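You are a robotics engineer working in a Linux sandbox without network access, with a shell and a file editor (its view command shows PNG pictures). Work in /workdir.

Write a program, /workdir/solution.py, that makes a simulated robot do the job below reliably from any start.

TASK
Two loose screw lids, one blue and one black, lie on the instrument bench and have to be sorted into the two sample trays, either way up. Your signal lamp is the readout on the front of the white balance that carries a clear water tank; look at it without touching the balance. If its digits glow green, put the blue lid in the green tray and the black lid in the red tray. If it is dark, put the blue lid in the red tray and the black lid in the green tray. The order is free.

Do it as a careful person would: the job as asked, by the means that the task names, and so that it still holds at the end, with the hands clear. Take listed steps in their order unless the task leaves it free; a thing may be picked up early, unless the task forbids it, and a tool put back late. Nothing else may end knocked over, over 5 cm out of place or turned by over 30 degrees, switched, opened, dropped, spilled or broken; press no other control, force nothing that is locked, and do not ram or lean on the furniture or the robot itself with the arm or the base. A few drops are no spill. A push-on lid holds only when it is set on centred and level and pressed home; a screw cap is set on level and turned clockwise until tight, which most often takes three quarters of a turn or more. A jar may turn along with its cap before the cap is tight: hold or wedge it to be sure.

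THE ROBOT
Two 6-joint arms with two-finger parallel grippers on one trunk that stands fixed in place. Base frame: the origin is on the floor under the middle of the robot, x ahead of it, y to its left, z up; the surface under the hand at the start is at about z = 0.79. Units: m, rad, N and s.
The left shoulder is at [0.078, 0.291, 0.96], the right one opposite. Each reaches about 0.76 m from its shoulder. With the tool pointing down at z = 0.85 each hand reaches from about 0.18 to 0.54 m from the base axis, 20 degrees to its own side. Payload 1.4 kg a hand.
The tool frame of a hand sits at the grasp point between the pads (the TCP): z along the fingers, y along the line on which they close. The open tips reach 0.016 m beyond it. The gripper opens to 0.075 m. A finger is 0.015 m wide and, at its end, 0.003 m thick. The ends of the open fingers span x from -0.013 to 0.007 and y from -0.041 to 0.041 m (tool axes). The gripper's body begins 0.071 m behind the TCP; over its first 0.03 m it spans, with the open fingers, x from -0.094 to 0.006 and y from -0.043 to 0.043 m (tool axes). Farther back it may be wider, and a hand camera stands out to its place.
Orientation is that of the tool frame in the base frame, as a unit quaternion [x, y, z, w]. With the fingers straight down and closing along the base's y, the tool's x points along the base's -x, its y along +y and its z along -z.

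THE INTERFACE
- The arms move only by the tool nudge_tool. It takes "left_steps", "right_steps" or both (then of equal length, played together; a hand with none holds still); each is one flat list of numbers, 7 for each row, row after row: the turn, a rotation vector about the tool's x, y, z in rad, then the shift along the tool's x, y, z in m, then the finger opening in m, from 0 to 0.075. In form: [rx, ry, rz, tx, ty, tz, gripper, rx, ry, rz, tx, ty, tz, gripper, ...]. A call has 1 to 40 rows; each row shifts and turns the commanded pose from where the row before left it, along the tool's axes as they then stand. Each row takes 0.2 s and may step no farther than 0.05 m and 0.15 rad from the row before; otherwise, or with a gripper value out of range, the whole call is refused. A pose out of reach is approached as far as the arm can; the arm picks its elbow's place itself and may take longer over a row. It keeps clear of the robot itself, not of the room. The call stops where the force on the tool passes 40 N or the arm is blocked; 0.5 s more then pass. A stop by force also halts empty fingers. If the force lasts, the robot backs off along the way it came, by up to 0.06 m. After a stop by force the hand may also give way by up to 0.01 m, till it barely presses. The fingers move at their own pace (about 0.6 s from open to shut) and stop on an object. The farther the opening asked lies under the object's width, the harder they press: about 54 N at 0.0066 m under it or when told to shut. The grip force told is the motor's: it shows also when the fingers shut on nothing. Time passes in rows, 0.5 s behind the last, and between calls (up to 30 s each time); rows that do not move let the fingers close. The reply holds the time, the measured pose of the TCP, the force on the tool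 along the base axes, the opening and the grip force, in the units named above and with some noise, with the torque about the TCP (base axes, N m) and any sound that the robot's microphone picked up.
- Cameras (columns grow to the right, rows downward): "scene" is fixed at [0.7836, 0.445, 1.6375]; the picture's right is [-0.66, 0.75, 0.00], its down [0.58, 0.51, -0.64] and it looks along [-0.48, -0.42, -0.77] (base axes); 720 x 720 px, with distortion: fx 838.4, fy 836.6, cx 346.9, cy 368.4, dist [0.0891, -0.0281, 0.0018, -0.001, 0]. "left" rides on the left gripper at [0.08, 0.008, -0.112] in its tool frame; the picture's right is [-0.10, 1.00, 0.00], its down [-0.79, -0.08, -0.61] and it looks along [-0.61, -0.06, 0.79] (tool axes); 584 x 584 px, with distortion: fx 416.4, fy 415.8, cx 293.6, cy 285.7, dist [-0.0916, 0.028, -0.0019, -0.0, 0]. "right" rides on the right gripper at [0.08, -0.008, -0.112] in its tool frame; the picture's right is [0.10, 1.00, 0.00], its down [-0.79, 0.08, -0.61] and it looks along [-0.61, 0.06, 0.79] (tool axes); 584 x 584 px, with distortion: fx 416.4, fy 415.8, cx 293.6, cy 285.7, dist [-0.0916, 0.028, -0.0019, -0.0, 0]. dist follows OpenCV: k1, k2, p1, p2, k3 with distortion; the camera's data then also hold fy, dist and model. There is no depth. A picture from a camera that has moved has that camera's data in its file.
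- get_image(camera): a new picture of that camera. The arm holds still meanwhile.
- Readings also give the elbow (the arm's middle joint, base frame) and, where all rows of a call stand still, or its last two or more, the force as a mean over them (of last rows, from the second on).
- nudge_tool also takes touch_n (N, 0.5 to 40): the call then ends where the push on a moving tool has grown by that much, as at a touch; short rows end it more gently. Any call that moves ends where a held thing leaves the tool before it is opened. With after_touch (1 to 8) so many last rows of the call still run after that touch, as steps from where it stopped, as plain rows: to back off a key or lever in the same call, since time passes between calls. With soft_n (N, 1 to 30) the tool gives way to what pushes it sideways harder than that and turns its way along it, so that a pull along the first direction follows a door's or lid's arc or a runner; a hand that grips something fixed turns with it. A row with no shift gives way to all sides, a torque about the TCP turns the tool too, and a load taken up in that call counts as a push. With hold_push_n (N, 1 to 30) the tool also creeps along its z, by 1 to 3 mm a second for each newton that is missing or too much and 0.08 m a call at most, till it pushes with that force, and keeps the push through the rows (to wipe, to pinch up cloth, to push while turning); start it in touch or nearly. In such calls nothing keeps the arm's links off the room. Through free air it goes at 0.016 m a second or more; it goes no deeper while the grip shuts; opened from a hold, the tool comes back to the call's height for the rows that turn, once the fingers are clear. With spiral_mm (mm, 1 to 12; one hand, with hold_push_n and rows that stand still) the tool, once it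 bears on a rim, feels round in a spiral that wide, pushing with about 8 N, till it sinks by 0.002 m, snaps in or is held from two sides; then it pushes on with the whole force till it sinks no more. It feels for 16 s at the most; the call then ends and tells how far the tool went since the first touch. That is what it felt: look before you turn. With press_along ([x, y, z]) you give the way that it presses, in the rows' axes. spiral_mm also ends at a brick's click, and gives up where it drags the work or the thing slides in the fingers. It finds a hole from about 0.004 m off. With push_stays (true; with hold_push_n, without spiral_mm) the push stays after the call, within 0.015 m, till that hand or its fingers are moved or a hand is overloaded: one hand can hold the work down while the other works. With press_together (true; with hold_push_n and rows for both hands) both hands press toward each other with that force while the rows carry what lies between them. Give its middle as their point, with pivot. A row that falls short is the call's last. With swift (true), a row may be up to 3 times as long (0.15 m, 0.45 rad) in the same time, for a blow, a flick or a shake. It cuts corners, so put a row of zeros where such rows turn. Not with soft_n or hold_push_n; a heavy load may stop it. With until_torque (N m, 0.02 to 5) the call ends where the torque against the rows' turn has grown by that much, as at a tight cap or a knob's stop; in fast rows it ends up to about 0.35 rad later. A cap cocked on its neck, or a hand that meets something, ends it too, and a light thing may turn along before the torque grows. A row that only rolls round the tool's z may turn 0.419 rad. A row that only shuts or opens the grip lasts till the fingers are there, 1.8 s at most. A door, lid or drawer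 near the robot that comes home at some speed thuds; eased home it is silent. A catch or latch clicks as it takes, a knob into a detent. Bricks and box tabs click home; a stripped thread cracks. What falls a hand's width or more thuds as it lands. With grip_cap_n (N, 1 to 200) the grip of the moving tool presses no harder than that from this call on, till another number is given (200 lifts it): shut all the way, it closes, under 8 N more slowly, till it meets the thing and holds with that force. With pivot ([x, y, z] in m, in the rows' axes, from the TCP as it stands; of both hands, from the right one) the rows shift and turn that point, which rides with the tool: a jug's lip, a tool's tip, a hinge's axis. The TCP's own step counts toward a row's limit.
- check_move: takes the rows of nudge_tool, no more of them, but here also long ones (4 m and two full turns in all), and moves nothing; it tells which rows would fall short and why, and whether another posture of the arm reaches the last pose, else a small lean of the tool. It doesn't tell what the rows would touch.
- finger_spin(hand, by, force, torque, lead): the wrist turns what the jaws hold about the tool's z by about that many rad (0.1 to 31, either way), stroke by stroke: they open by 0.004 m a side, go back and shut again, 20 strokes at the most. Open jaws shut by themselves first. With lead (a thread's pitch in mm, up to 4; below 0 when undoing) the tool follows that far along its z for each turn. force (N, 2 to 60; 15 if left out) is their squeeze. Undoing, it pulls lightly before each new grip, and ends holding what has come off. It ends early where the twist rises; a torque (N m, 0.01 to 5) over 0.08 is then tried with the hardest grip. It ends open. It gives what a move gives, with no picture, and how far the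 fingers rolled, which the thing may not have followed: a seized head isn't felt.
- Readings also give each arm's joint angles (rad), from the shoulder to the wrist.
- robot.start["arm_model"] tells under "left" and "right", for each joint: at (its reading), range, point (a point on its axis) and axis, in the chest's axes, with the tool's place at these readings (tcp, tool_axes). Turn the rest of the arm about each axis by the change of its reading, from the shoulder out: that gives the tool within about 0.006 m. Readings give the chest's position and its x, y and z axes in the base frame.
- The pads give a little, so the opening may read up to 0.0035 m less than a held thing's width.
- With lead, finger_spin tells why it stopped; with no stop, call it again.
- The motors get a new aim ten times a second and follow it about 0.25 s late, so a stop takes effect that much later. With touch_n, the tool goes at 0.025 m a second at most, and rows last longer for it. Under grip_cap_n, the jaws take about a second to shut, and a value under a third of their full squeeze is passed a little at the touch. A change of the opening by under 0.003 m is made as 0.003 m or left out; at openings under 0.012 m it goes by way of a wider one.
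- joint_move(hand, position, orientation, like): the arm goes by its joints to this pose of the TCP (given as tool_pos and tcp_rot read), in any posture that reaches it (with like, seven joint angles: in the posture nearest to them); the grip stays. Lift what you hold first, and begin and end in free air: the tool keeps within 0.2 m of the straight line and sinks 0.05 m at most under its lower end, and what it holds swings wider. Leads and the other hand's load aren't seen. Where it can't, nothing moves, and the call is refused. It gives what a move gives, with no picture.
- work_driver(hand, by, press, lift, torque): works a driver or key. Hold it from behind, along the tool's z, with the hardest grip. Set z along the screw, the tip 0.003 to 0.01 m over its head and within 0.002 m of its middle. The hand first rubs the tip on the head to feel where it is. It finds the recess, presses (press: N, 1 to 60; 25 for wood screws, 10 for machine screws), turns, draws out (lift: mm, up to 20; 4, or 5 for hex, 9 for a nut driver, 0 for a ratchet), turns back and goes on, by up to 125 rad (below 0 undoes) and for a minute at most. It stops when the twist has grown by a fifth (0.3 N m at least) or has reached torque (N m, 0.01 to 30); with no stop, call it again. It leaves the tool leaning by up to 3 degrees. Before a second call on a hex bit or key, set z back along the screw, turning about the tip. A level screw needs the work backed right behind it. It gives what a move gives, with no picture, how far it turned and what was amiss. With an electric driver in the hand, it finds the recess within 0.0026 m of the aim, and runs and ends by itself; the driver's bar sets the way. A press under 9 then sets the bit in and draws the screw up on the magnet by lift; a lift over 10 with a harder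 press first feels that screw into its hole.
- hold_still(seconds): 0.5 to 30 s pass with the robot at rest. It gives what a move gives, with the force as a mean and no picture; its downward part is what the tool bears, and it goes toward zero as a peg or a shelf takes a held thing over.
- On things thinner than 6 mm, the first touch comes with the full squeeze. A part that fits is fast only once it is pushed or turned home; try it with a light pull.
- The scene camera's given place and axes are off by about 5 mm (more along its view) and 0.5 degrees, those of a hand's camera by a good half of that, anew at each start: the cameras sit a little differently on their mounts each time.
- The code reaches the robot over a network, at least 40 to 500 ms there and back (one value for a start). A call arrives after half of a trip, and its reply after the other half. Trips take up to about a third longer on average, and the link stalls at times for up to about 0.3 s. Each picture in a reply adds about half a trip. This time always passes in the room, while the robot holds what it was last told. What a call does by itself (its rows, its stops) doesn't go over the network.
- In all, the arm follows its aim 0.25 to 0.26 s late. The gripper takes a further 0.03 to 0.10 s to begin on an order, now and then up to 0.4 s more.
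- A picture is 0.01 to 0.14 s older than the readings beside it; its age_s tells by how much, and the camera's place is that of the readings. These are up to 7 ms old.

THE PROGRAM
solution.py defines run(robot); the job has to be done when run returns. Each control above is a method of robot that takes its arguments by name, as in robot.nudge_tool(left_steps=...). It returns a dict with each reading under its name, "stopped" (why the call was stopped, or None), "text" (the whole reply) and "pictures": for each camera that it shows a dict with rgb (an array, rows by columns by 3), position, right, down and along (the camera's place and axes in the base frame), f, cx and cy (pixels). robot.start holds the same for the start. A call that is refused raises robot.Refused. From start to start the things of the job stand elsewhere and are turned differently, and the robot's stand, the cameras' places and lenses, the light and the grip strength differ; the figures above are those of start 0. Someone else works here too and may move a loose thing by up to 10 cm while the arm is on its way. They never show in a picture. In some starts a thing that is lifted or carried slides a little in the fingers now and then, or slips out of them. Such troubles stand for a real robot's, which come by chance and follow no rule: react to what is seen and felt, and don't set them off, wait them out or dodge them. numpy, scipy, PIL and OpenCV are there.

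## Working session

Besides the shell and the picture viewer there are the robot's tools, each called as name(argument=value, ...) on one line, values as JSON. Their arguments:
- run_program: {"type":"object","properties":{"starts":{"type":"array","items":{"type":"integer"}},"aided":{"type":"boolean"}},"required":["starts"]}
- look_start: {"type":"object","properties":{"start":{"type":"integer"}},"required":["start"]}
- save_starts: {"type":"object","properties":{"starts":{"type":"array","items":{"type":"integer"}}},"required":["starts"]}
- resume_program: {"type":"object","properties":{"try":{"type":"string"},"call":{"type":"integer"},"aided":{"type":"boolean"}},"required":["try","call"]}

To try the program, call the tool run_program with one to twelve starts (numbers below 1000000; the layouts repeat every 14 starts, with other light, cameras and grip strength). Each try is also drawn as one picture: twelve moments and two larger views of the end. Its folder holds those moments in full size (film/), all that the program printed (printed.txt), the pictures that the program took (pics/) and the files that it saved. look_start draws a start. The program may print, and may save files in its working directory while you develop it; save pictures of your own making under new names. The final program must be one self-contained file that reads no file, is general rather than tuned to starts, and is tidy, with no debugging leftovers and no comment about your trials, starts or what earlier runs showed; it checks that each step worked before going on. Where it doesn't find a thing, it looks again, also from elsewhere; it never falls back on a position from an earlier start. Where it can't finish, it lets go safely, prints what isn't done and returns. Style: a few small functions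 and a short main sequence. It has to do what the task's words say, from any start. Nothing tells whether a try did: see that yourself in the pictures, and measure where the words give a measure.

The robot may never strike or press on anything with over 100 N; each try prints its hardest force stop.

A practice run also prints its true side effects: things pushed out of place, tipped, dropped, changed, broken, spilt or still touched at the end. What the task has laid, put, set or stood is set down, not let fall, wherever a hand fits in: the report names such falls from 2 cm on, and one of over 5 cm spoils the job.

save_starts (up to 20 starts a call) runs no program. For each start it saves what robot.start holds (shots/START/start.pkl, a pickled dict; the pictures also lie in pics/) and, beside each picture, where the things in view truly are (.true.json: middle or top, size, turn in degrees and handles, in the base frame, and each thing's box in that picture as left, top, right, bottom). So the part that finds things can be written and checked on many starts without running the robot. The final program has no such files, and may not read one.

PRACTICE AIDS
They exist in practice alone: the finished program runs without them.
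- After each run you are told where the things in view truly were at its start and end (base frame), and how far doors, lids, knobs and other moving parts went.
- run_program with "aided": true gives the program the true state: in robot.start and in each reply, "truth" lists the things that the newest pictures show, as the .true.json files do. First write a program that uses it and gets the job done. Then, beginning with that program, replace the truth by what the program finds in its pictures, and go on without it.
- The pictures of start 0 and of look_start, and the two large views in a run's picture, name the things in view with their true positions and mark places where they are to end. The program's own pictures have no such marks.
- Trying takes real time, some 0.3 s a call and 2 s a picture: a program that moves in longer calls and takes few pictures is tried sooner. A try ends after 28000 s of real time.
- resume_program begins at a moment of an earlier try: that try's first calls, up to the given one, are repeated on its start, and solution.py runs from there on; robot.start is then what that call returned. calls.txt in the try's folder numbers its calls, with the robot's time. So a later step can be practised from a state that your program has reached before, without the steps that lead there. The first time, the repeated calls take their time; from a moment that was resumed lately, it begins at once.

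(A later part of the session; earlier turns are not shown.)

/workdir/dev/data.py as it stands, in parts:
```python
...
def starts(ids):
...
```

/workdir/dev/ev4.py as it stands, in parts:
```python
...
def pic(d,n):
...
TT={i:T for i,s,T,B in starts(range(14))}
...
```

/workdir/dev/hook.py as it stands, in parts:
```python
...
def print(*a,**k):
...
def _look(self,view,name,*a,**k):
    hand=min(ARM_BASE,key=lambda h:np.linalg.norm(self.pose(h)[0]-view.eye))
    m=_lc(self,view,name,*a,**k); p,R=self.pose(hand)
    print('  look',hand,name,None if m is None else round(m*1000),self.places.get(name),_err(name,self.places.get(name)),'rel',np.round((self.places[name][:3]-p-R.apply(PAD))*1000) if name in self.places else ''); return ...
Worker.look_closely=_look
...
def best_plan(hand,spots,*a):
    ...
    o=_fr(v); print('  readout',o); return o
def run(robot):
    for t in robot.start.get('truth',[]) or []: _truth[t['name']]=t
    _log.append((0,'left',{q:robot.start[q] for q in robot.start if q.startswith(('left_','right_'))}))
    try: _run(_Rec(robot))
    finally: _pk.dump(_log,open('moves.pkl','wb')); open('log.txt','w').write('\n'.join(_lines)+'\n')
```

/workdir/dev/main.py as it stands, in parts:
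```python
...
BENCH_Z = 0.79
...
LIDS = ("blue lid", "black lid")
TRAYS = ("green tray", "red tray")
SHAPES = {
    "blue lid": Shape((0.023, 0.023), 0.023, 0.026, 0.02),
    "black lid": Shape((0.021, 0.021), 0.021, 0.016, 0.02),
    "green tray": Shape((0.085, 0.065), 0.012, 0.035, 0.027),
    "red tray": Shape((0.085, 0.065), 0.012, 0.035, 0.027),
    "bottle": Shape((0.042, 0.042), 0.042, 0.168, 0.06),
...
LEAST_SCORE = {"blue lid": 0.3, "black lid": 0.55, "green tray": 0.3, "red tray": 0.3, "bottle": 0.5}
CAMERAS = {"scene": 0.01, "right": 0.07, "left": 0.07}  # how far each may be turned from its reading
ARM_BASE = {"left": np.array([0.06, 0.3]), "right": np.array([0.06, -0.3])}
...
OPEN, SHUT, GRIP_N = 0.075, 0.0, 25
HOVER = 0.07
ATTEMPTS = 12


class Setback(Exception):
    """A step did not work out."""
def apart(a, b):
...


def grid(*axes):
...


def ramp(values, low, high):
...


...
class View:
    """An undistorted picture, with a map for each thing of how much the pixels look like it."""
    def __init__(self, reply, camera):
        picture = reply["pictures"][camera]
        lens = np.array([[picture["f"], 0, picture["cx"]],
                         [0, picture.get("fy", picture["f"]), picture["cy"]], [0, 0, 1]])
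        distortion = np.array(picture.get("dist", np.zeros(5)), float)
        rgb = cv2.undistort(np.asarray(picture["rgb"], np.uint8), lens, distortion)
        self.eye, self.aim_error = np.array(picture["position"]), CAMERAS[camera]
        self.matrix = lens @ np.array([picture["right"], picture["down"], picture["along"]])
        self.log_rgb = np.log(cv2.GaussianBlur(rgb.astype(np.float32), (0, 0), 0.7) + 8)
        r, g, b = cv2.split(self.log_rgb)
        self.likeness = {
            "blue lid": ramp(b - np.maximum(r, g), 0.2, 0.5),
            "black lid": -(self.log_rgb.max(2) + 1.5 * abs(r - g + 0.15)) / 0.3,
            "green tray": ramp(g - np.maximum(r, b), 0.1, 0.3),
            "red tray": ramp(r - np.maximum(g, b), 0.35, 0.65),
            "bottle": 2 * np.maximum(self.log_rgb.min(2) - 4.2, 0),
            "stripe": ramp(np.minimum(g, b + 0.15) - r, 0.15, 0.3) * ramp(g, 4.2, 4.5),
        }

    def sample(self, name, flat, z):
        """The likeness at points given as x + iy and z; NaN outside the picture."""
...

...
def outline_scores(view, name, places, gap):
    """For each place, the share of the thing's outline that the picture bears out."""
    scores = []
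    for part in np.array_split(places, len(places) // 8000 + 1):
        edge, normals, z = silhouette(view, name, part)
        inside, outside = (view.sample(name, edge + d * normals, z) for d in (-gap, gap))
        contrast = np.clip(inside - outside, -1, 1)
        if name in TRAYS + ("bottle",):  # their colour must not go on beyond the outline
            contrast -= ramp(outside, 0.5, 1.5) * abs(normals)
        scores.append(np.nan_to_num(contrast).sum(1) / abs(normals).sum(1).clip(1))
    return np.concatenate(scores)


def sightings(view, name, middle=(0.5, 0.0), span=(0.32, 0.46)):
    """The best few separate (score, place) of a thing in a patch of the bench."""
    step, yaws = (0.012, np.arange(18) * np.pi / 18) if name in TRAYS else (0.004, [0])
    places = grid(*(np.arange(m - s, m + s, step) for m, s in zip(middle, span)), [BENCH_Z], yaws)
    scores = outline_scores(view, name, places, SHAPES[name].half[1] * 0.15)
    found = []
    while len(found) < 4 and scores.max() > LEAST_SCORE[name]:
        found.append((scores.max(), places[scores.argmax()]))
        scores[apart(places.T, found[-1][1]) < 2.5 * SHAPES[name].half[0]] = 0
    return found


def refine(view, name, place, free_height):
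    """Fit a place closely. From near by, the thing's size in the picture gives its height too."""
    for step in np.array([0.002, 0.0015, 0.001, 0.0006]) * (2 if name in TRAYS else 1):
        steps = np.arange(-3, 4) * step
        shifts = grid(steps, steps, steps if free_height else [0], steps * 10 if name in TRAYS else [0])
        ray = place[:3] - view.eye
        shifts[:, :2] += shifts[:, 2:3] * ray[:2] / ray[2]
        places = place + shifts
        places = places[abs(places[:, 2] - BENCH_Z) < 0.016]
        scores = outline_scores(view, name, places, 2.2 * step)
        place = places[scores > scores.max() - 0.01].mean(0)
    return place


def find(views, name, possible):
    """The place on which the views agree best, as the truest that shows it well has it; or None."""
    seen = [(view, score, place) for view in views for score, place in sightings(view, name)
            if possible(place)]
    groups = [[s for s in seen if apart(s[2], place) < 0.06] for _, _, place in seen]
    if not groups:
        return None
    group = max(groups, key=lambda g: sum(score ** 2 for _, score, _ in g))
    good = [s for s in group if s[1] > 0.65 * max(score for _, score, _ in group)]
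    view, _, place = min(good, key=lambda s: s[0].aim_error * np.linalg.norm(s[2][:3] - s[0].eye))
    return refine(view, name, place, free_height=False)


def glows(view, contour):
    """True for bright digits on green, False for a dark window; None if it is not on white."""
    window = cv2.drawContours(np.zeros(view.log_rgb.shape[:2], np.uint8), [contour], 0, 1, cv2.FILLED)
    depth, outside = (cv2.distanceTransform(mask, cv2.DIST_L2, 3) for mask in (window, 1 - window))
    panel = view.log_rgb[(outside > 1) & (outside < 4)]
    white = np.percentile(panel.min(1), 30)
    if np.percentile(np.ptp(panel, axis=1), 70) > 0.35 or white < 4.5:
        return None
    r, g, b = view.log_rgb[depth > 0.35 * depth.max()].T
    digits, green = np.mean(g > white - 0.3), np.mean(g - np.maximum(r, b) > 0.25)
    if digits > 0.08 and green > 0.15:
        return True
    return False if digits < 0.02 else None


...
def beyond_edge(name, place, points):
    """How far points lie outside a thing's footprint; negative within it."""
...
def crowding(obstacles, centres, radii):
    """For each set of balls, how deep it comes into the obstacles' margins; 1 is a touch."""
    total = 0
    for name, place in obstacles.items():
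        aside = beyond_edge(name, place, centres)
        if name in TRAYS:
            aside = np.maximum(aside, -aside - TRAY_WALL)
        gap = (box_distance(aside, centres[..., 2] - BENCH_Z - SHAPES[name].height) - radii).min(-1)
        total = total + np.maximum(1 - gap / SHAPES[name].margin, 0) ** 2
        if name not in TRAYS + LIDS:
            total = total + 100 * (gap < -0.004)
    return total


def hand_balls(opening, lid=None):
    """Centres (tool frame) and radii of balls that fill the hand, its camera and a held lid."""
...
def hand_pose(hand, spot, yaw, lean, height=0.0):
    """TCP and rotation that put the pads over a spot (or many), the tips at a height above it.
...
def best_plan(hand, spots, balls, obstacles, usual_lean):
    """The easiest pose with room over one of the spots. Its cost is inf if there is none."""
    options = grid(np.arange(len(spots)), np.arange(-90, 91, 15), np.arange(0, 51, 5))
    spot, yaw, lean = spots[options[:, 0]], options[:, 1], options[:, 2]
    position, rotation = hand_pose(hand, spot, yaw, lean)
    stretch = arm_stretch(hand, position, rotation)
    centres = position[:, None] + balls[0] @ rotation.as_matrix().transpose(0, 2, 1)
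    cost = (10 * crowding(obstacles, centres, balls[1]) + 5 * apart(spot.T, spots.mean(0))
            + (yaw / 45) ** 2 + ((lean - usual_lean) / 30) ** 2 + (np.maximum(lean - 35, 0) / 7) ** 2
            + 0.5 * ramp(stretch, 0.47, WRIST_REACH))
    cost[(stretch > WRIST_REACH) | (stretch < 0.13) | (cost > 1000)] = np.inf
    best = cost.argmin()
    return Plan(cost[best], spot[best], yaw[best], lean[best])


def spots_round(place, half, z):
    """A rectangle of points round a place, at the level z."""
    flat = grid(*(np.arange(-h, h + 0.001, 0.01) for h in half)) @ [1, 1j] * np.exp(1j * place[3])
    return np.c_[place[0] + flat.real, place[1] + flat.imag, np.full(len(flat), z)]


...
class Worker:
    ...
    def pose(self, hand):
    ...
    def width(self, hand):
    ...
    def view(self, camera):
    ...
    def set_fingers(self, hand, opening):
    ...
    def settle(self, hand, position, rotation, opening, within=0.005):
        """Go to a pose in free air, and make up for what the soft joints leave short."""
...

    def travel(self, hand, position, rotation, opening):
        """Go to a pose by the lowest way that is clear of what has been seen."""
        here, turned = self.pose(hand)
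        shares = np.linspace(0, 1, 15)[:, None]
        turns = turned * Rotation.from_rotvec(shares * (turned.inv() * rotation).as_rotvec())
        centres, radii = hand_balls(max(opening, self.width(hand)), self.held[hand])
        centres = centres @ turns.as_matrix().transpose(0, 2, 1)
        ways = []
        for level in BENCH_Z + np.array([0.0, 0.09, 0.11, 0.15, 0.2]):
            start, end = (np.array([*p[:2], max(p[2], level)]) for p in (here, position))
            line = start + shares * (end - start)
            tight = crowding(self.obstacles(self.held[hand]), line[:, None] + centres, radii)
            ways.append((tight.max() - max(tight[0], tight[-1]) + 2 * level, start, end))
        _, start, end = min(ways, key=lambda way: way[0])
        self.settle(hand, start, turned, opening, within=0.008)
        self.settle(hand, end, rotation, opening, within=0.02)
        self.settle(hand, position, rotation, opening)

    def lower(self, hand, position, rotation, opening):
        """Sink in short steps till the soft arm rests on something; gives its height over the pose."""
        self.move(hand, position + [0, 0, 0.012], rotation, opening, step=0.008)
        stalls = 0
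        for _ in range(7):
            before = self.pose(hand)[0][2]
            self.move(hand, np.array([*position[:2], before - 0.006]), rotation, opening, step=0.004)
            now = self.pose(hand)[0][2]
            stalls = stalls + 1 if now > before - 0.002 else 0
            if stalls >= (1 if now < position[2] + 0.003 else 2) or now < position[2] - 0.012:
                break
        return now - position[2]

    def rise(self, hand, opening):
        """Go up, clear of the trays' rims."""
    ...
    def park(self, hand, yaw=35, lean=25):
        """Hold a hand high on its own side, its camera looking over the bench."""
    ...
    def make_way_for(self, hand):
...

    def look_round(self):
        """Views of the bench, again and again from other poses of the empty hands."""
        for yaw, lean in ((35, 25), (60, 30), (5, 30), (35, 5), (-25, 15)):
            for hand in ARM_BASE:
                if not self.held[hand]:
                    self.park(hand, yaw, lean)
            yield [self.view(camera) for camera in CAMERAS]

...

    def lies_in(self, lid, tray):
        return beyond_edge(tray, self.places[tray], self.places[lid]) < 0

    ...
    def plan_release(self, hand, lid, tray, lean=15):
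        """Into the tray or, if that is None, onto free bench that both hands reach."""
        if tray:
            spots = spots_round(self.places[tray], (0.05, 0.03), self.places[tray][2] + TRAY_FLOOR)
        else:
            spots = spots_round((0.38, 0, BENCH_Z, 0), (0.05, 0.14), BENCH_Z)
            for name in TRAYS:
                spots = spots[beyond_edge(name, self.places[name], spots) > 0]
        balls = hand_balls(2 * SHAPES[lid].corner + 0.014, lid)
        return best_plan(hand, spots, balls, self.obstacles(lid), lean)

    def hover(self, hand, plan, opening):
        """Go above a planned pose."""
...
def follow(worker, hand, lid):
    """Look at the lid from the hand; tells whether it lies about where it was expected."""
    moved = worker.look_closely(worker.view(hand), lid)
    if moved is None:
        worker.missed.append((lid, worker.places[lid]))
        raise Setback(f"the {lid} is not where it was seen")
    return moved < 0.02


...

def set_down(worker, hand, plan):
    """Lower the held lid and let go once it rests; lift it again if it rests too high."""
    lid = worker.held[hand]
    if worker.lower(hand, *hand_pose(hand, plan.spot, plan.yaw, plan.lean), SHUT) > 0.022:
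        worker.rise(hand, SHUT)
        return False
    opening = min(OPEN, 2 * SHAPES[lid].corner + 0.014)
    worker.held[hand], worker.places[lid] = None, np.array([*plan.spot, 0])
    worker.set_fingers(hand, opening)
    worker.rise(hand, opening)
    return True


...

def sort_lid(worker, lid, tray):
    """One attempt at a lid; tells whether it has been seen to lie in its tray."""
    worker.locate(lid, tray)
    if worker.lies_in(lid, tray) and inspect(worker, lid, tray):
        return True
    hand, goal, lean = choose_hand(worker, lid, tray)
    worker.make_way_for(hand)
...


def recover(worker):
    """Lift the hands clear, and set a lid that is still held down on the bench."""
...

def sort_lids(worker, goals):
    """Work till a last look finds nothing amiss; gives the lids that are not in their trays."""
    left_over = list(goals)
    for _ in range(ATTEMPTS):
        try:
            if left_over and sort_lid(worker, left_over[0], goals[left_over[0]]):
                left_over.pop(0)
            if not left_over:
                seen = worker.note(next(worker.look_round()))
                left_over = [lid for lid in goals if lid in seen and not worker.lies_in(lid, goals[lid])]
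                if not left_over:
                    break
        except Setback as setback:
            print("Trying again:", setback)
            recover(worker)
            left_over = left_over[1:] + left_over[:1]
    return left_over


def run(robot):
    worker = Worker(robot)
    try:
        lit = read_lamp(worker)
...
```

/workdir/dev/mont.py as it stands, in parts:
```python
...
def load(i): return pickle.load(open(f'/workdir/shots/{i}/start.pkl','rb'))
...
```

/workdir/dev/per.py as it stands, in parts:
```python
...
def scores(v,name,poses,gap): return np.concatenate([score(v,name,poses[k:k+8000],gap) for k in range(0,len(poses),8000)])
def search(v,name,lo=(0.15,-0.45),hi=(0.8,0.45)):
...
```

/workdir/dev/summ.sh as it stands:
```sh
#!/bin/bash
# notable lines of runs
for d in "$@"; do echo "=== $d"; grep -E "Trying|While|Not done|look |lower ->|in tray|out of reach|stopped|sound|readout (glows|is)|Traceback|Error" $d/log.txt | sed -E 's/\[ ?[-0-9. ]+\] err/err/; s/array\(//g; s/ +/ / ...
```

```bash
cd /workdir; python - <<'E'
import numpy as np
np.set_printoptions(suppress=True,precision=2,linewidth=200)
R=np.load('/tmp/R.npy'); print('bench medians',np.percentile(R[:,6:9],[0,10,50,90,100],axis=0).T)
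for sc in(1,0):
  for t in(1,0):
    q=R[(R[:,0]==t)&(R[:,1]==sc)]
    print('scene' if sc else 'hand','true' if t else 'false',len(q))
    for k,n in((2,'score'),(3,'d rg'),(4,'d bg'),(5,'d lum')): print('   ',n,np.nanpercentile(q[:,k],[0,5,25,50,75,95,100]))
q=R[(R[:,0]==0)&(R[:,3]<-0.06)&(R[:,2]>0.58)]; print(len(q)); print(q[np.argsort(-q[:,2])][:25][:,[1,2,3,4,5,9,10]])
E
```

```text
bench medians [[-0.06  0.05  0.08  0.1   0.15]
 [-0.06 -0.    0.02  0.05  0.09]
 [ 4.06  4.25  4.4   4.52  4.72]]
scene true 54
    score [0.62 0.69 0.77 0.92 0.98 1.   1.  ]
    d rg [-0.07 -0.06 -0.05 -0.04 -0.04 -0.03 -0.01]
    d bg [-0.02 -0.02 -0.01 -0.01 -0.01 -0.    0.  ]
    d lum [-0.72 -0.48 -0.35 -0.16  0.04  0.2   0.32]
scene false 220
    score [0.48 0.53 0.57 0.62 0.68 0.8  0.99]
    d rg [-0.66 -0.55 -0.06 -0.04 -0.01  0.74  0.83]
    d bg [-0.4  -0.34 -0.03 -0.01  0.    0.25  0.34]
    d lum [-1.43 -1.15 -0.86 -0.56 -0.34 -0.05  0.55]
hand true 30
    score [0.64 0.75 0.93 0.99 1.   1.   1.  ]
    d rg [-0.06 -0.05 -0.05 -0.04 -0.03 -0.02  0.02]
    d bg [-0.02 -0.01 -0.01 -0.01 -0.    0.01  0.01]
    d lum [-0.69 -0.62 -0.55 -0.45 -0.37 -0.32 -0.31]
hand false 106
    score [0.46 0.47 0.48 0.52 0.57 0.65 0.69]
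    d rg [-0.67 -0.38 -0.07 -0.01  0.01  0.55  0.78]
    d bg [-0.41 -0.27 -0.05 -0.02  0.01  0.16  0.25]
    d lum [-1.7  -0.82 -0.3  -0.14  0.05  0.3   0.89]
50
[[ 1.    0.91 -0.06 -0.02 -0.7   0.28 -0.41]
 [ 1.    0.87 -0.11  0.3  -1.08  0.55  0.38]
 [ 1.    0.81 -0.09  0.24 -0.56  0.44 -0.15]
 [ 1.    0.8  -0.06  0.17 -0.55  0.36 -0.11]
 [ 1.    0.78 -0.07  0.16 -0.54  0.36 -0.11]
 [ 1.    0.77 -0.08  0.23 -1.09  0.6   0.42]
 [ 1.    0.77 -0.15  0.3  -0.82  0.66  0.39]
 [ 1.    0.76 -0.06 -0.01 -0.67  0.26  0.4 ]
 [ 1.    0.74 -0.06 -0.01 -1.11  0.19 -0.12]
 [ 1.    0.74 -0.07  0.3  -1.15  0.6   0.41]
 [ 1.    0.71 -0.08  0.19 -0.52  0.37 -0.1 ]
 [ 1.    0.7  -0.08  0.01 -0.81  0.22  0.04]
 [ 1.    0.7  -0.08 -0.05  0.34  0.66  0.04]
 [ 1.    0.7  -0.12  0.31 -1.05  0.68  0.41]
 [ 1.    0.69 -0.13  0.28 -0.68  0.54  0.38]
 [ 1.    0.69 -0.12  0.25 -1.04  0.6   0.42]
 [ 0.    0.67 -0.13  0.24 -0.54  0.49  0.36]
 [ 1.    0.66 -0.08  0.14 -0.73  0.57  0.37]
 [ 1.    0.66 -0.17  0.33 -1.03  0.68  0.39]
 [ 1.    0.66 -0.07 -0.04 -0.06  0.61  0.24]
 [ 0.    0.65 -0.46 -0.32  0.14  0.71 -0.44]
 [ 0.    0.65 -0.1   0.07 -0.59  0.53  0.43]
 [ 1.    0.65 -0.57 -0.36 -0.34  0.52 -0.13]
 [ 1.    0.64 -0.15  0.23 -0.28  0.56  0.45]
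 [ 1.    0.63 -0.13  0.02 -0.7   0.49  0.42]]
```

```bash
cd /workdir; python - <<'E'
s=open('dev/main.py').read()
def rep(a,b):
    global s
    assert s.count(a)==1,(s.count(a),a); s=s.replace(a,b)
rep('''            "black lid": -(self.log_rgb.max(2) + 1.5 * abs(r - g + 0.15)) / 0.3,
''','''            "black lid": -(self.log_rgb.max(2) + 1.5 * abs(r - g + 0.15)) / 0.3,
            "colour": ramp(np.ptp(self.log_rgb, axis=2), 0.15, 0.3),
''')
rep('''        scores.append(np.nan_to_num(contrast).sum(1) / abs(normals).sum(1).clip(1))
''','''        contrast = np.nan_to_num(contrast)
        score = contrast.sum(1) / abs(normals).sum(1).clip(1)
        if name == "black lid":  # unlike a shadow, it has no colour and stands out all round
            weaker_half = np.sort(contrast.reshape(-1, 8, 4).mean(2))[:, :4].mean(1)
            colour = np.nan_to_num(view.sample("colour", edge - 0.008 * normals, z)).mean(1)
            score = (score + weaker_half) / 2 * (1 - colour)
        scores.append(score)
''')
rep('''def sightings(view, name, middle=(0.5, 0.0), span=(0.32, 0.46)):''','''def sightings(view, name, middle=(0.5, 0.0), span=(0.32, 0.46), heights=(0.0,)):''')
rep('''    places = grid(*(np.arange(m - s, m + s, step) for m, s in zip(middle, span)), [BENCH_Z], yaws)
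''','''    xs, ys = (np.arange(m - s, m + s, step) for m, s in zip(middle, span))
    places = grid(xs, ys, BENCH_Z + np.array(heights), yaws)
''')
rep("places = places[abs(places[:, 2] - BENCH_Z) < 0.016]","places = places[abs(places[:, 2] - BENCH_Z - 0.005) < 0.025]")
open('dev/main.py','w').write(s)
E
cat > dev/ev6.py <<'E'
# hover looks at trays
import sys; sys.path.insert(0,'/workdir/dev')
from ev4 import *
def tcp(p,h):
    sg=1 if h=='left' else -1
    A=np.array([[-.1*sg,1,0],[-.79,-.08*sg,-.61],[-.61,-.06*sg,.79]]); u,_,vt=np.linalg.svd(A); A=u@vt
    R=np.array([p['right'],p['down'],p['along']]).T@A
    return np.array(p['position'])-R@[.08,.008*sg,-.112],R
its=[]
for d in sorted(glob.glob('runs/0*')):
    if int(d[5:8])<5: continue
    k=int(re.search(r'start(\d+)',d).group(1))%14; T=TT[k]; cnt=0
    for f in sorted(glob.glob(d+'/pics/*_[lr]*.json')):
        n=os.path.basename(f)[:-5]; P,R=tcp(json.load(open(f)),n[4:])
        for nm,tn in(('green tray','tray pass'),('red tray','tray hold')):
            if apart(P,T[tn]['top'])<0.05 and .86<P[2]<.905 and cnt<4: its.append((d,n,k,nm,tn)); cnt+=1
def job(it):
    d,n,k,nm,tn=it; t=TT[k][tn]; v=View({'pictures':{n[4:]:pic(d,n)}},n[4:]); out=[]
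    main.LEAST_SCORE[nm]=0.05
    for H in((0,),(-.012,0,.012)):
        S=sightings(v,nm,np.array(t['top'][:2])+[.005,-.007],(.13,.13),H)
        if not S: out+=[0]*6; continue
        p=refine(v,nm,S[0][1],True)
        out+=[S[0][0],outline_scores(v,nm,p[None],.004)[0],*((p[:3]-[*t['top'][:2],.79])*1000),(np.degrees(p[3])-t['yaw']+90)%180-90]
    return out
if __name__=='__main__':
    np.set_printoptions(suppress=True,precision=2,linewidth=200)
    R=np.array(Pool(2).map(job,its)); print(len(R)); print(np.percentile(abs(R),[0,10,50,90,100],axis=0))
    for it,r in zip(its,R):
        if r[6]<.35 or abs(r[11])>8 or np.hypot(*r[8:10])>22: print(it[:2],r)
E
python dev/ev6.py
cat > dev/ev7.py <<'E'
# true and false scores of the lids with the program's own score
import sys; sys.path.insert(0,'/workdir/dev')
from ev4 import *
def job(it):
    d,n,k=it; T=TT[k]; v=View({'pictures':{n[4:]:pic(d,n)}},n[4:]); b=T['density balance']['centre']; out=[]
    places=grid(np.arange(.18,.82,.004),np.arange(-.46,.46,.004),[BENCH_Z],[0])
    places=places[beyond_edge('balance',np.array([b[0],b[1],0,0]),places)>0]
    for nm,tn in(('black lid','lid'),('blue lid','cap')):
        S=outline_scores(v,nm,places,SHAPES[nm].half[1]*.15); near=apart(places.T,T[tn]['centre'])<(0.05 if 'scene' in n else 0.1)
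        out.append((S[near].max(),S[~near].max(),*places[~near][S[~near].argmax()][:2]))
    return out
if __name__=='__main__':
    R=np.array(Pool(2).map(job,items))
    for tag,sel in(('scene',[('scene' in i[1]) for i in items]),('hand',[('scene' not in i[1]) for i in items])):
        r=R[sel]
        for k,nm in enumerate(('black','blue')):
            print(tag,nm,'true',np.round(np.sort(r[:,k,0])[:12],2),'false',np.round(np.sort(r[:,k,1])[::-1][:12],2),'inverted',int((r[:,k,1]>r[:,k,0]).sum()),'/',len(r))
    for it,r in zip(items,R):
        if r[0,1]>0.62 or ('scene' not in it[1] and r[0,0]<.75): print(it,np.round(r[0],2))
E
python dev/ev7.py
```

```text
58
[[ 0.27  0.19  0.42  0.67  0.4   0.07  0.34  0.31  0.31  0.67  0.4   0.17]
 [ 0.35  0.4   1.12  2.16  1.15  0.41  0.38  0.38  1.4   2.42  1.12  0.43]
 [ 0.46  0.5   4.28  6.86  4.87  3.2   0.48  0.5   4.62  6.79  5.5   2.85]
 [ 0.54  0.59 17.6  16.5   9.15 14.39  0.58  0.59 11.33 14.57 12.24  7.62]
 [ 0.72  0.72 24.64 86.75 12.33 30.45  0.72  0.72 40.57 23.85 21.4  18.38]]
('runs/006_start0', '029_left') [  0.42   0.53   5.89  -8.54  -2.     4.55   0.46   0.39  40.57 -23.67 -16.8    3.95]
('runs/007_start6', '026_right') [  0.43   0.42 -14.39  -3.42  -6.8  -13.85   0.58   0.41 -17.15  -4.77  -5.6  -14.1 ]
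('runs/007_start6', '031_right') [  0.35   0.37 -24.64  -6.19  -2.6  -18.11   0.42   0.35 -26.43  -6.61  -2.11 -18.38]
('runs/007_start6', '037_right') [  0.46   0.39 -23.27  -8.63  -2.4  -15.67   0.47   0.35 -14.12  -5.31  -5.8  -15.45]
('runs/007_start7', '061_right') [ 0.51  0.62  5.25 23.16  9.   -2.62  0.58  0.61  4.98 23.85  9.   -3.14]
('runs/008_start10', '028_right') [  0.28   0.19  19.9   85.91   2.99 -30.29   0.34   0.31   9.55  12.05  20.2    1.42]
('runs/008_start10', '035_right') [  0.27   0.2   17.52  84.55   3.09 -30.45   0.35   0.34   8.58   8.99  21.4    4.51]
('runs/008_start7', '032_right') [  0.35   0.45  -8.74   8.28  11.32  -9.81   0.38   0.45  -8.82   8.19  11.34 -10.12]
('runs/008_start7', '039_right') [ 0.38  0.42 -8.06  6.28 12.33 -9.66  0.38  0.42 -8.06  6.28 12.33 -9.66]
('runs/008_start9', '047_right') [  0.41   0.41  -6.76  11.26   1.03 -10.17   0.41   0.41  -6.76  11.26   1.03 -10.17]
scene black true [0.23 0.46 0.46 0.56 0.56 0.57 0.57 0.58 0.58 0.61 0.61 0.62] false [0.98 0.91 0.86 0.85 0.82 0.8  0.75 0.74 0.71 0.67 0.67 0.66] inverted 11 / 55
scene blue true [0.   0.   0.49 0.51 0.59 0.59 0.59 0.61 0.61 0.61 0.64 0.65] false [0.24 0.23 0.22 0.22 0.21 0.2  0.19 0.19 0.19 0.19 0.19 0.17] inverted 2 / 55
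hand black true [0.33 0.43 0.67 0.75 0.76 0.76 0.81 0.9  0.91 0.91 0.92 0.92] false [0.5  0.45 0.43 0.42 0.41 0.41 0.41 0.4  0.4  0.4  0.39 0.39] inverted 1 / 30
hand blue true [0.42 0.48 0.61 0.68 0.68 0.69 0.69 0.72 0.72 0.72 0.73 0.73] false [0.18 0.17 0.15 0.13 0.12 0.12 0.1  0.1  0.09 0.09 0.08 0.08] inverted 0 / 30
('shots/0', '000_scene', 0) [0.97 0.74 0.53 0.22]
('shots/1', '000_scene', 1) [1.   0.66 0.35 0.3 ]
('shots/4', '000_scene', 4) [ 0.79  0.63  0.2  -0.09]
('shots/8', '000_scene', 8) [0.81 0.86 0.34 0.28]
('shots/11', '000_scene', 11) [0.98 0.64 0.26 0.4 ]
('shots/13', '000_scene', 13) [ 0.98  0.66  0.38 -0.25]
('shots/14', '000_scene', 0) [0.66 0.67 0.24 0.34]
('shots/18', '000_scene', 4) [0.61 0.98 0.38 0.23]
('shots/20', '000_scene', 6) [ 0.8   0.82  0.28 -0.41]
('shots/22', '000_scene', 8) [0.97 0.85 0.52 0.21]
('shots/31', '000_scene', 3) [ 0.61  0.71  0.18 -0.08]
('shots/32', '000_scene', 4) [ 0.63  0.64  0.19 -0.12]
('shots/37', '000_scene', 9) [0.92 0.8  0.55 0.15]
('runs/006_start0', '003_scene', 0) [0.75 0.75 0.53 0.22]
('runs/006_start1', '003_scene', 1) [0.93 0.67 0.35 0.3 ]
('runs/007_start6', '005_left', 6) [ 0.75  0.43  0.4  -0.38]
('runs/007_start8', '003_scene', 8) [0.58 0.91 0.34 0.28]
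('runs/008_start13', '003_scene', 13) [ 0.23  0.64  0.27 -0.45]
('runs/008_start13', '005_left', 13) [0.43 0.31 0.65 0.26]
('runs/008_start9', '004_right', 9) [ 0.67  0.31  0.67 -0.14]
('runs/008_start9', '005_left', 9) [ 0.33  0.41  0.64 -0.23]
```

```bash
cd /workdir; dev/summ.sh runs/008_start{7,9,12,13} | grep -v "lower" | sed -E 's/ rel \[/ rel[/' | cut -c1-90
```

```text
=== runs/008_start7
The readout glows.
 look right blue lid 20 err mm [-2 9 7] rel[-15. 2. -76.]
 look right blue lid 1 err mm [-3 8 8] rel[ 0. -1. -53.]
 look right blue lid 1 err mm [-4 7 6] rel[ -1. -1. -10.]
 look right green tray 17 err mm [ 4 11 7] rel[ 9. 4. -82.]
 look right green tray 12 err mm [-8 9 11] rel[ -7. -19. -82.]
 look right green tray 12 err mm [ 4 10 7] rel[ 22. -4. -91.]
 look right green tray 2 err mm [ 2 11 9] rel[ 4. -11. -83.]
 look right blue lid 10 err mm [8 9 6] rel[ 99. 47. -123.]
 look right green tray 2 err mm [ 3 7 10] rel[ 97. 28. -123.]
 in tray blue lid True edge -47 dz -0
 look left black lid 2 err mm [ 2 -2 4] rel[ 4. -1. -79.]
 look left black lid 1 err mm [ 2 -3 2] rel[ -1. -0. -59.]
 look left black lid 3 err mm [ 4 -5 -1] rel[ 1. -1. -13.]
 look left red tray 5 err mm [ 7 1 -1] rel[ 2. 6. -88.]
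 look left black lid 9 err mm [ 7 -1 -4] rel[ 64. -13. -134.]
 look left red tray 4 err mm [ 1 -1 2] rel[ 60. -12. -132.]
 in tray black lid True edge -62 dz -2
=== runs/008_start9
The readout glows.
 look right blue lid 18 err mm [-4 10 2] rel[-12. 8. -84.]
 look right blue lid 3 err mm [-5 8 0] rel[ -0. -2. -57.]
 look right blue lid 5 err mm [-1 4 -2] rel[ 3. -4. -18.]
 look right green tray 15 err mm [ 1 16 -1] rel[ 1. 2. -85.]
 look right green tray 5 err mm [-4 17 -1] rel[ 2. -13. -85.]
 look right blue lid 16 err mm [ 4 11 -3] rel[ 118. 64. -134.]
 look right green tray 10 err mm [ 8 16 -6] rel[ 126. 42. -141.]
 in tray blue lid True edge -46 dz 7
 look left black lid 15 err mm [-4 -2 1] rel[-15. -3. -80.]
 look left black lid 1 err mm [-3 -2 0] rel[ 2. 1. -52.]
 look left black lid 4 err mm [ 0 -5 -4] rel[ 3. -2. -17.]
 look left red tray 13 err mm [-2 -3 -1] rel[-12. -5. -86.]
 look left red tray 2 err mm [-2 -4 -3] rel[ -2. -5. -86.]
 look left black lid 7 err mm [-2 -4 -5] rel[ 48. -38. -132.]
 look left red tray 7 err mm [-3 -5 -3] rel[ 48. -40. -134.]
 in tray black lid True edge -64 dz 2
=== runs/008_start12
The readout glows.
 look right blue lid 16 err mm [ 3 0 -7] rel[ 11. 9. -89.]
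 look right blue lid 3 err mm [ 4 2 -7] rel[ 0. 3. -58.]
 look right blue lid 4 err mm [ 7 5 -7] rel[ 1. 3. -15.]
 look right green tray 12 err mm [ 2 -1 -5] rel[ 5. -2. -92.]
 look right green tray 3 err mm [ 1 3 -5] rel[ -2. -4. -84.]
 look right blue lid 7 err mm [ 8 5 -16] rel[ 93. 51. -144.]
 look right green tray 7 err mm [ 7 1 -12] rel[ 91. 42. -145.]
 in tray blue lid True edge -56 dz 1
 look left black lid 5 err mm [ -8 -14 7] rel[ -1. -6. -76.]
 look left black lid 1 err mm [ -8 -15 3] rel[ 1. -1. -58.]
 look left black lid 1 err mm [ -8 -14 1] rel[ 0. 0. -10.]
 look left red tray 12 err mm [ 6 -9 4] rel[ 13. -1. -82.]
 look left red tray 2 err mm [ 4 -8 4] rel[ -1. 2. -86.]
 look left black lid 18 err mm [ 15 -15 -1] rel[ 71. -28. -128.]
 look left red tray 6 err mm [ 4 -12 13] rel[ 57. -21. -118.]
 in tray black lid True edge -63 dz -10
=== runs/008_start13
The readout glows.
 look right blue lid 16 err mm [3 9 3] rel[ 6. 14. -80.]
 look right blue lid 1 err mm [1 9 2] rel[ -3. -1. -58.]
 look right blue lid 2 err mm [3 7 0] rel[ 4. -1. -14.]
 look right green tray 19 err mm [ 2 12 5] rel[ 18. 7. -86.]
 look right green tray 16 err mm [-13 6 11] rel[ -9. -14. -80.]
 look right green tray 16 err mm [3 9 6] rel[ 47. -2. -92.]
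 look right green tray 2 err mm [3 7 5] rel[ 30. -6. -91.]
 look right blue lid 17 err mm [18 9 -4] rel[ 144. 65. -135.]
 look right green tray 7 err mm [9 4 4] rel[ 164. 51. -130.]
 in tray blue lid True edge -54 dz -4
 look left black lid 8 err mm [-8 11 5] rel[ 3. 9. -73.]
 look left black lid 4 err mm [-5 10 1] rel[ 4. -3. -58.]
 look left black lid 6 err mm [ 0 7 -3] rel[ 7. -4. -12.]
 look left black lid 0 err mm [ 0 7 -3] rel[ 1. -0. -12.]
 look left red tray 7 err mm [-8 6 -1] rel[ 0. 7. -90.]
 look left black lid 11 err mm [-7 5 -6] rel[ 46. -27. -134.]
 look left red tray 10 err mm [-6 4 -8] rel[ 57. -27. -140.]
 in tray black lid True edge -56 dz 6
```

```bash
cd /workdir; python - <<'E'
s=open('dev/main.py').read()
def rep(a,b):
    global s
    assert s.count(a)==1,(s.count(a),a); s=s.replace(a,b)
def cut(a,b,new):
    global s
    i=s.index(a); j=s.index(b,i); s=s[:i]+new+s[j:]
rep('''        self.eye, self.aim_error = np.array(picture["position"]), CAMERAS[camera]
''','''        self.camera, self.eye = camera, np.array(picture["position"])
''')
cut('def find(views','def glows(','''def support(name, group):
    """How well sightings (view, score, place) of one place bear a thing out; 1 is enough."""
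    doubtful = "scene" if name == "black lid" else None  # from afar, much else looks like it
    return sum((score / LEAST_SCORE[name]) ** 2 * (0.38 if view.camera == doubtful else 1)
               for view, score, _ in group)


def find(views, name, possible):
    """The place on which the views agree best, as the truest that shows it well has it; or None."""
    seen = [(view, score, place) for view in views for score, place in sightings(view, name)
            if possible(place)]
    groups = [[s for s in seen if apart(s[2], place) < 0.06] for _, _, place in seen]
    group = max(groups, key=partial(support, name), default=[])
    if support(name, group) < 1:
        return None
    good = [s for s in group if s[1] > 0.6 * max(score for _, score, _ in group)]
    view, _, place = min(good, key=lambda s: CAMERAS[s[0].camera] * np.linalg.norm(s[2][:3] - s[0].eye))
    return refine(view, name, place, free_height=False)


''')
cut('    def travel(self','    def lower(self','''    def travel(self, hand, position, rotation, opening):
        """Go to a pose by the lowest and straightest way that is clear of what has been seen."""
        here, turned = self.pose(hand)
        turn = (turned.inv() * rotation).as_rotvec()
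        turns = turned * Rotation.from_rotvec(np.linspace(0, 1, 17)[:, None] * turn)
        centres, radii = hand_balls(max(opening, self.width(hand)), self.held[hand])
        centres = centres @ turns.as_matrix().transpose(0, 2, 1)
        obstacles = self.obstacles(self.held[hand])
        at_ends = crowding(obstacles, np.array([here + centres[0], position + centres[-1]]), radii).max()
        ways = []
        for bend, level in grid([0, 0.5, 1], [0, 0.09, 0.11, 0.15, 0.2]):
            line = way_between(here, position, BENCH_Z + level, bend)
            tight = crowding(obstacles, line[:, None] + centres, radii).max()
            ways.append((max(tight - at_ends, 0) + 1.5 * level + 0.06 * bend, bend, line))
        cost, bend, line = min(ways, key=lambda way: way[0])
        if cost > TOUCH / 2:
            raise Setback(f"the {hand} hand has no clear way")
        self.settle(hand, line[0], turned, opening, within=0.008)
        if bend:
            self.settle(hand, line[8], turns[8], opening, within=0.02)
        self.settle(hand, line[-1], rotation, opening, within=0.02)
        self.settle(hand, position, rotation, opening)

''')
rep('''def spots_round(''','''def way_between(start, end, level, bend):
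    """Points of a way no lower than a level. A bend makes its sideways part near the robot."""
    start, end = (np.array([*point[:2], max(point[2], level)]) for point in (start, end))
    near, far = (start, end) if start[0] < end[0] else (end, start)
    middle = (start + end + bend * (far - near) * [-1, 1, 0]) / 2
    return np.r_[np.linspace(start, middle, 9), np.linspace(middle, end, 9)[1:]]


def spots_round(''')
rep("total = total + 100 * (gap < -0.004)","total = total + TOUCH * (gap < 0)")
rep("(cost > 1000)","(cost > 10 * TOUCH)")
rep('''HOVER = 0.07
''','''HOVER = 0.07
TOUCH = 100  # the crowding of a pose that touches a thing which it has no business with
MIDDLE = np.array([0.38, 0, BENCH_Z, 0])  # of the part of the bench that both hands reach
''')
rep("for _ in range(7):\n            before","for _ in range(8):\n            before")
rep("now < position[2] - 0.012","now < position[2] - 0.018")
cut('    def look_round(self','    def lies_in(self','''    def look_at(self, place, hands=tuple(ARM_BASE)):
        """A view from a little above and before a place, by the hand that gets there most easily."""
        options = []
        for hand in hands:
            way = place[:2] - ARM_BASE[hand]
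            back = max(0.07, np.linalg.norm(way) - 0.5)
            spot = np.array([*place[:2] - back * way / np.linalg.norm(way), BENCH_Z + 0.04])
            plan = best_plan(hand, spot[None], hand_balls(OPEN), self.obstacles(self.held[hand]), 25)
            options.append((plan.cost + 5 * apart(spot, self.pose(hand)[0]), hand, plan))
        _, hand, plan = min(options)
        self.make_way_for(hand)
        self.hover(hand, plan, SHUT if self.held[hand] else OPEN)
        return self.view(hand)

    def look_round(self):
        """Views of the bench from ever other poses of the hands, and at last into the trays."""
        for yaw, lean in ((35, 25), (60, 30), (5, 30), (35, 5), (-25, 15)):
            for hand in ARM_BASE:
                self.park(hand, yaw, lean)
            yield [self.view(camera) for camera in CAMERAS]
        for tray in TRAYS:
            if tray in self.places:
                yield [self.look_at(self.places[tray])]

    def possible(self, name, place):
        """Not within another thing, and not where a close look has missed the thing."""
        others, room = (("balance",) + TRAYS, 0.03) if name == "bottle" else (("balance",), 0)
        return (all(beyond_edge(other, self.places[other], place) > room for other in others
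                    if other in self.places)
                and all(apart(place, there) > 0.03 for what, there in self.missed if what == name))

    def note(self, views):
        """Find the loose things in the views and keep their places; gives the names found."""
        found = set()
        for name in LEAST_SCORE:
            place = None if name in self.held.values() else find(views, name, partial(self.possible, name))
            if place is not None:
                self.places[name] = place
                found.add(name)
        return found

    def locate(self, *names):
        """Look till these things are found, noting the others on the way."""
        missing = set(names)
        for views in self.look_round():
            missing -= self.note(views)
            if not missing:
                return
        self.missed.clear()
        raise Setback("could not find the " + " and the ".join(sorted(missing)))

    def look_closely(self, view, name, near):
        """Find a thing anew in a view from near by; gives how far it is from `near`, or inf."""
        seen = [s for s in sightings(view, name, near[:2], (0.13, 0.13), (-0.012, 0, 0.012))
                if beyond_edge("balance", self.places["balance"], s[1]) > 0]
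        if not seen:
            return np.inf
        _, place = max(seen, key=lambda s: s[0] - 3 * apart(s[1], near))
        self.places[name] = refine(view, name, place, free_height=True)
        return apart(self.places[name], near)

''')
rep('''spots_round((0.38, 0, BENCH_Z, 0), (0.05, 0.14), BENCH_Z)''','''spots_round(MIDDLE, (0.05, 0.12), self.places[lid][2])''')
rep('''    moved = worker.look_closely(worker.view(hand), lid)
    if moved is None:
''','''    moved = worker.look_closely(worker.view(hand), lid, worker.places[lid])
    if np.isinf(moved):
''')
cut('def set_down(','def sort_lid(','''def let_go(worker, hand, spot):
    lid = worker.held[hand]
    opening = 2 * SHAPES[lid].corner + 0.014
    worker.held[hand], worker.places[lid] = None, np.array([*spot, 0])
    worker.set_fingers(hand, opening)
    worker.rise(hand, opening)


def deliver(worker, hand, tray, lean):
    """Look where the held lid is to go, lower it there and let go once it rests on the floor."""
    lid = worker.held[hand]
    for tolerance in (0.015, 0.015, 0.022, 0.03):
        goal = worker.places[tray] if tray else MIDDLE
        view = worker.look_at(goal, [hand])
        if tray and np.isinf(worker.look_closely(view, tray, goal)):
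            worker.locate(tray)
            continue
        worker.look_closely(view, next(other for other in LIDS if other != lid), goal)
        plan = worker.plan_release(hand, lid, tray, lean)
        worker.hover(hand, plan, SHUT)
        if worker.lower(hand, *hand_pose(hand, plan.spot, plan.yaw, plan.lean), SHUT) < tolerance:
            return let_go(worker, hand, plan.spot)
        worker.rise(hand, SHUT)
    raise Setback(f"could not set the {lid} down")


def inspect(worker, lid, tray):
    """Look into the tray; tells whether the lid is there."""
    goal = worker.places[tray]
    view = worker.look_at(goal)
    both_seen = all(np.isfinite(worker.look_closely(view, name, goal)) for name in (lid, tray))
    return both_seen and worker.lies_in(lid, tray)


''')
cut('def sort_lids(','def run(','''def sort_lids(worker, goals):
    """Work till a last look finds nothing amiss; gives the lids that are not in their trays."""
    left_over, setbacks = list(goals), 0
    for _ in range(ATTEMPTS):
        try:
            if left_over and sort_lid(worker, left_over[0], goals[left_over[0]]):
                left_over.pop(0)
            if not left_over:
                seen = worker.note(next(worker.look_round()))
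                left_over = [lid for lid in goals if lid in seen and not worker.lies_in(lid, goals[lid])]
                if not left_over:
                    break
        except Setback as setback:
            print("Trying again:", setback)
            recover(worker)
            setbacks += 1
            if setbacks % 2 == 0:  # the other lid may be in the way
                left_over.reverse()
    return left_over


''')
open('dev/main.py','w').write(s)
h=open('dev/hook.py').read()
h=h.replace("None if m is None else round(m*1000)","None if np.isinf(m) else round(m*1000)")
open('dev/hook.py','w').write(h)
E
cat > /tmp/t.py <<'E'
import sys; sys.path.insert(0,'/workdir/dev')
from ev6 import *
np.set_printoptions(suppress=True,precision=3,linewidth=200)
d='runs/008_start10'
for f in sorted(glob.glob(d+'/pics/*_right.json')):
    n=os.path.basename(f)[:-5]; P,R=tcp(json.load(open(f)),'right')
    if int(n[:3])>110 and P[2]<.9 and apart(P,(.38,-.02))<.06:
        v=View({'pictures':{'right':pic(d,n)}},'right'); o=[]
        for H in((-.012,0,.012),(-.012,0,.012,.024)):
            S=sightings(v,'blue lid',(.38,-.04),(.13,.13),H)
            o.append((round(float(S[0][0]),2),np.round((refine(v,'blue lid',S[0][1],True)[:3]-[.377,-.049,.79])*1000)) if S else None)
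        print(n,P,o)
E
python /tmp/t.py | head -14
```

```text
117_right [ 0.362 -0.06   0.876] [(0.46, array([ 40.,  50., -10.])), (0.46, array([ 40.,  50., -10.]))]
120_right [0.406 0.008 0.87 ] [(0.5, array([-2., 20.,  8.])), (0.5, array([-2., 20.,  8.]))]
124_right [ 0.37  -0.034  0.886] [(0.45, array([ 21.,  56., -14.])), (0.45, array([ 21.,  56., -14.]))]
127_right [ 0.398 -0.001  0.863] [(0.55, array([-3., 22.,  6.])), (0.55, array([-3., 22.,  6.]))]
130_right [ 0.37  -0.03   0.884] [(0.43, array([ 20.,  53., -11.])), (0.43, array([ 20.,  53., -11.]))]
150_right [ 0.361 -0.06   0.88 ] [(0.41, array([ 29.,  63., -11.])), (0.41, array([ 29.,  63., -11.]))]
153_right [0.407 0.006 0.871] [(0.5, array([-3., 20.,  8.])), (0.5, array([-3., 20.,  8.]))]
156_right [ 0.369 -0.032  0.885] [(0.44, array([ 20.,  53., -11.])), (0.44, array([ 20.,  53., -11.]))]
159_right [ 0.409 -0.01   0.866] [(0.43, array([ -2.,  54., -10.])), (0.43, array([ -2.,  54., -10.]))]
161_right [ 0.377 -0.004  0.867] [(0.59, array([-4., 27.,  8.])), (0.59, array([-4., 27.,  8.]))]
178_right [ 0.361 -0.061  0.88 ] [(0.41, array([ 29.,  62., -11.])), (0.41, array([ 29.,  62., -11.]))]
181_right [0.405 0.007 0.869] [(0.56, array([-3., 21.,  7.])), (0.56, array([-3., 21.,  7.]))]
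185_right [ 0.368 -0.034  0.882] [(0.45, array([ 22.,  56., -14.])), (0.45, array([ 22.,  56., -14.]))]
188_right [ 0.408 -0.012  0.863] [(0.45, array([ 2., 46., -7.])), (0.45, array([ 2., 46., -7.]))]
```

```bash
cd /workdir; cat dev/main.py dev/hook.py > solution.py; python -c "import solution" && python -m pyflakes dev/main.py
```

```text
python3.13: No module named pyflakes
```

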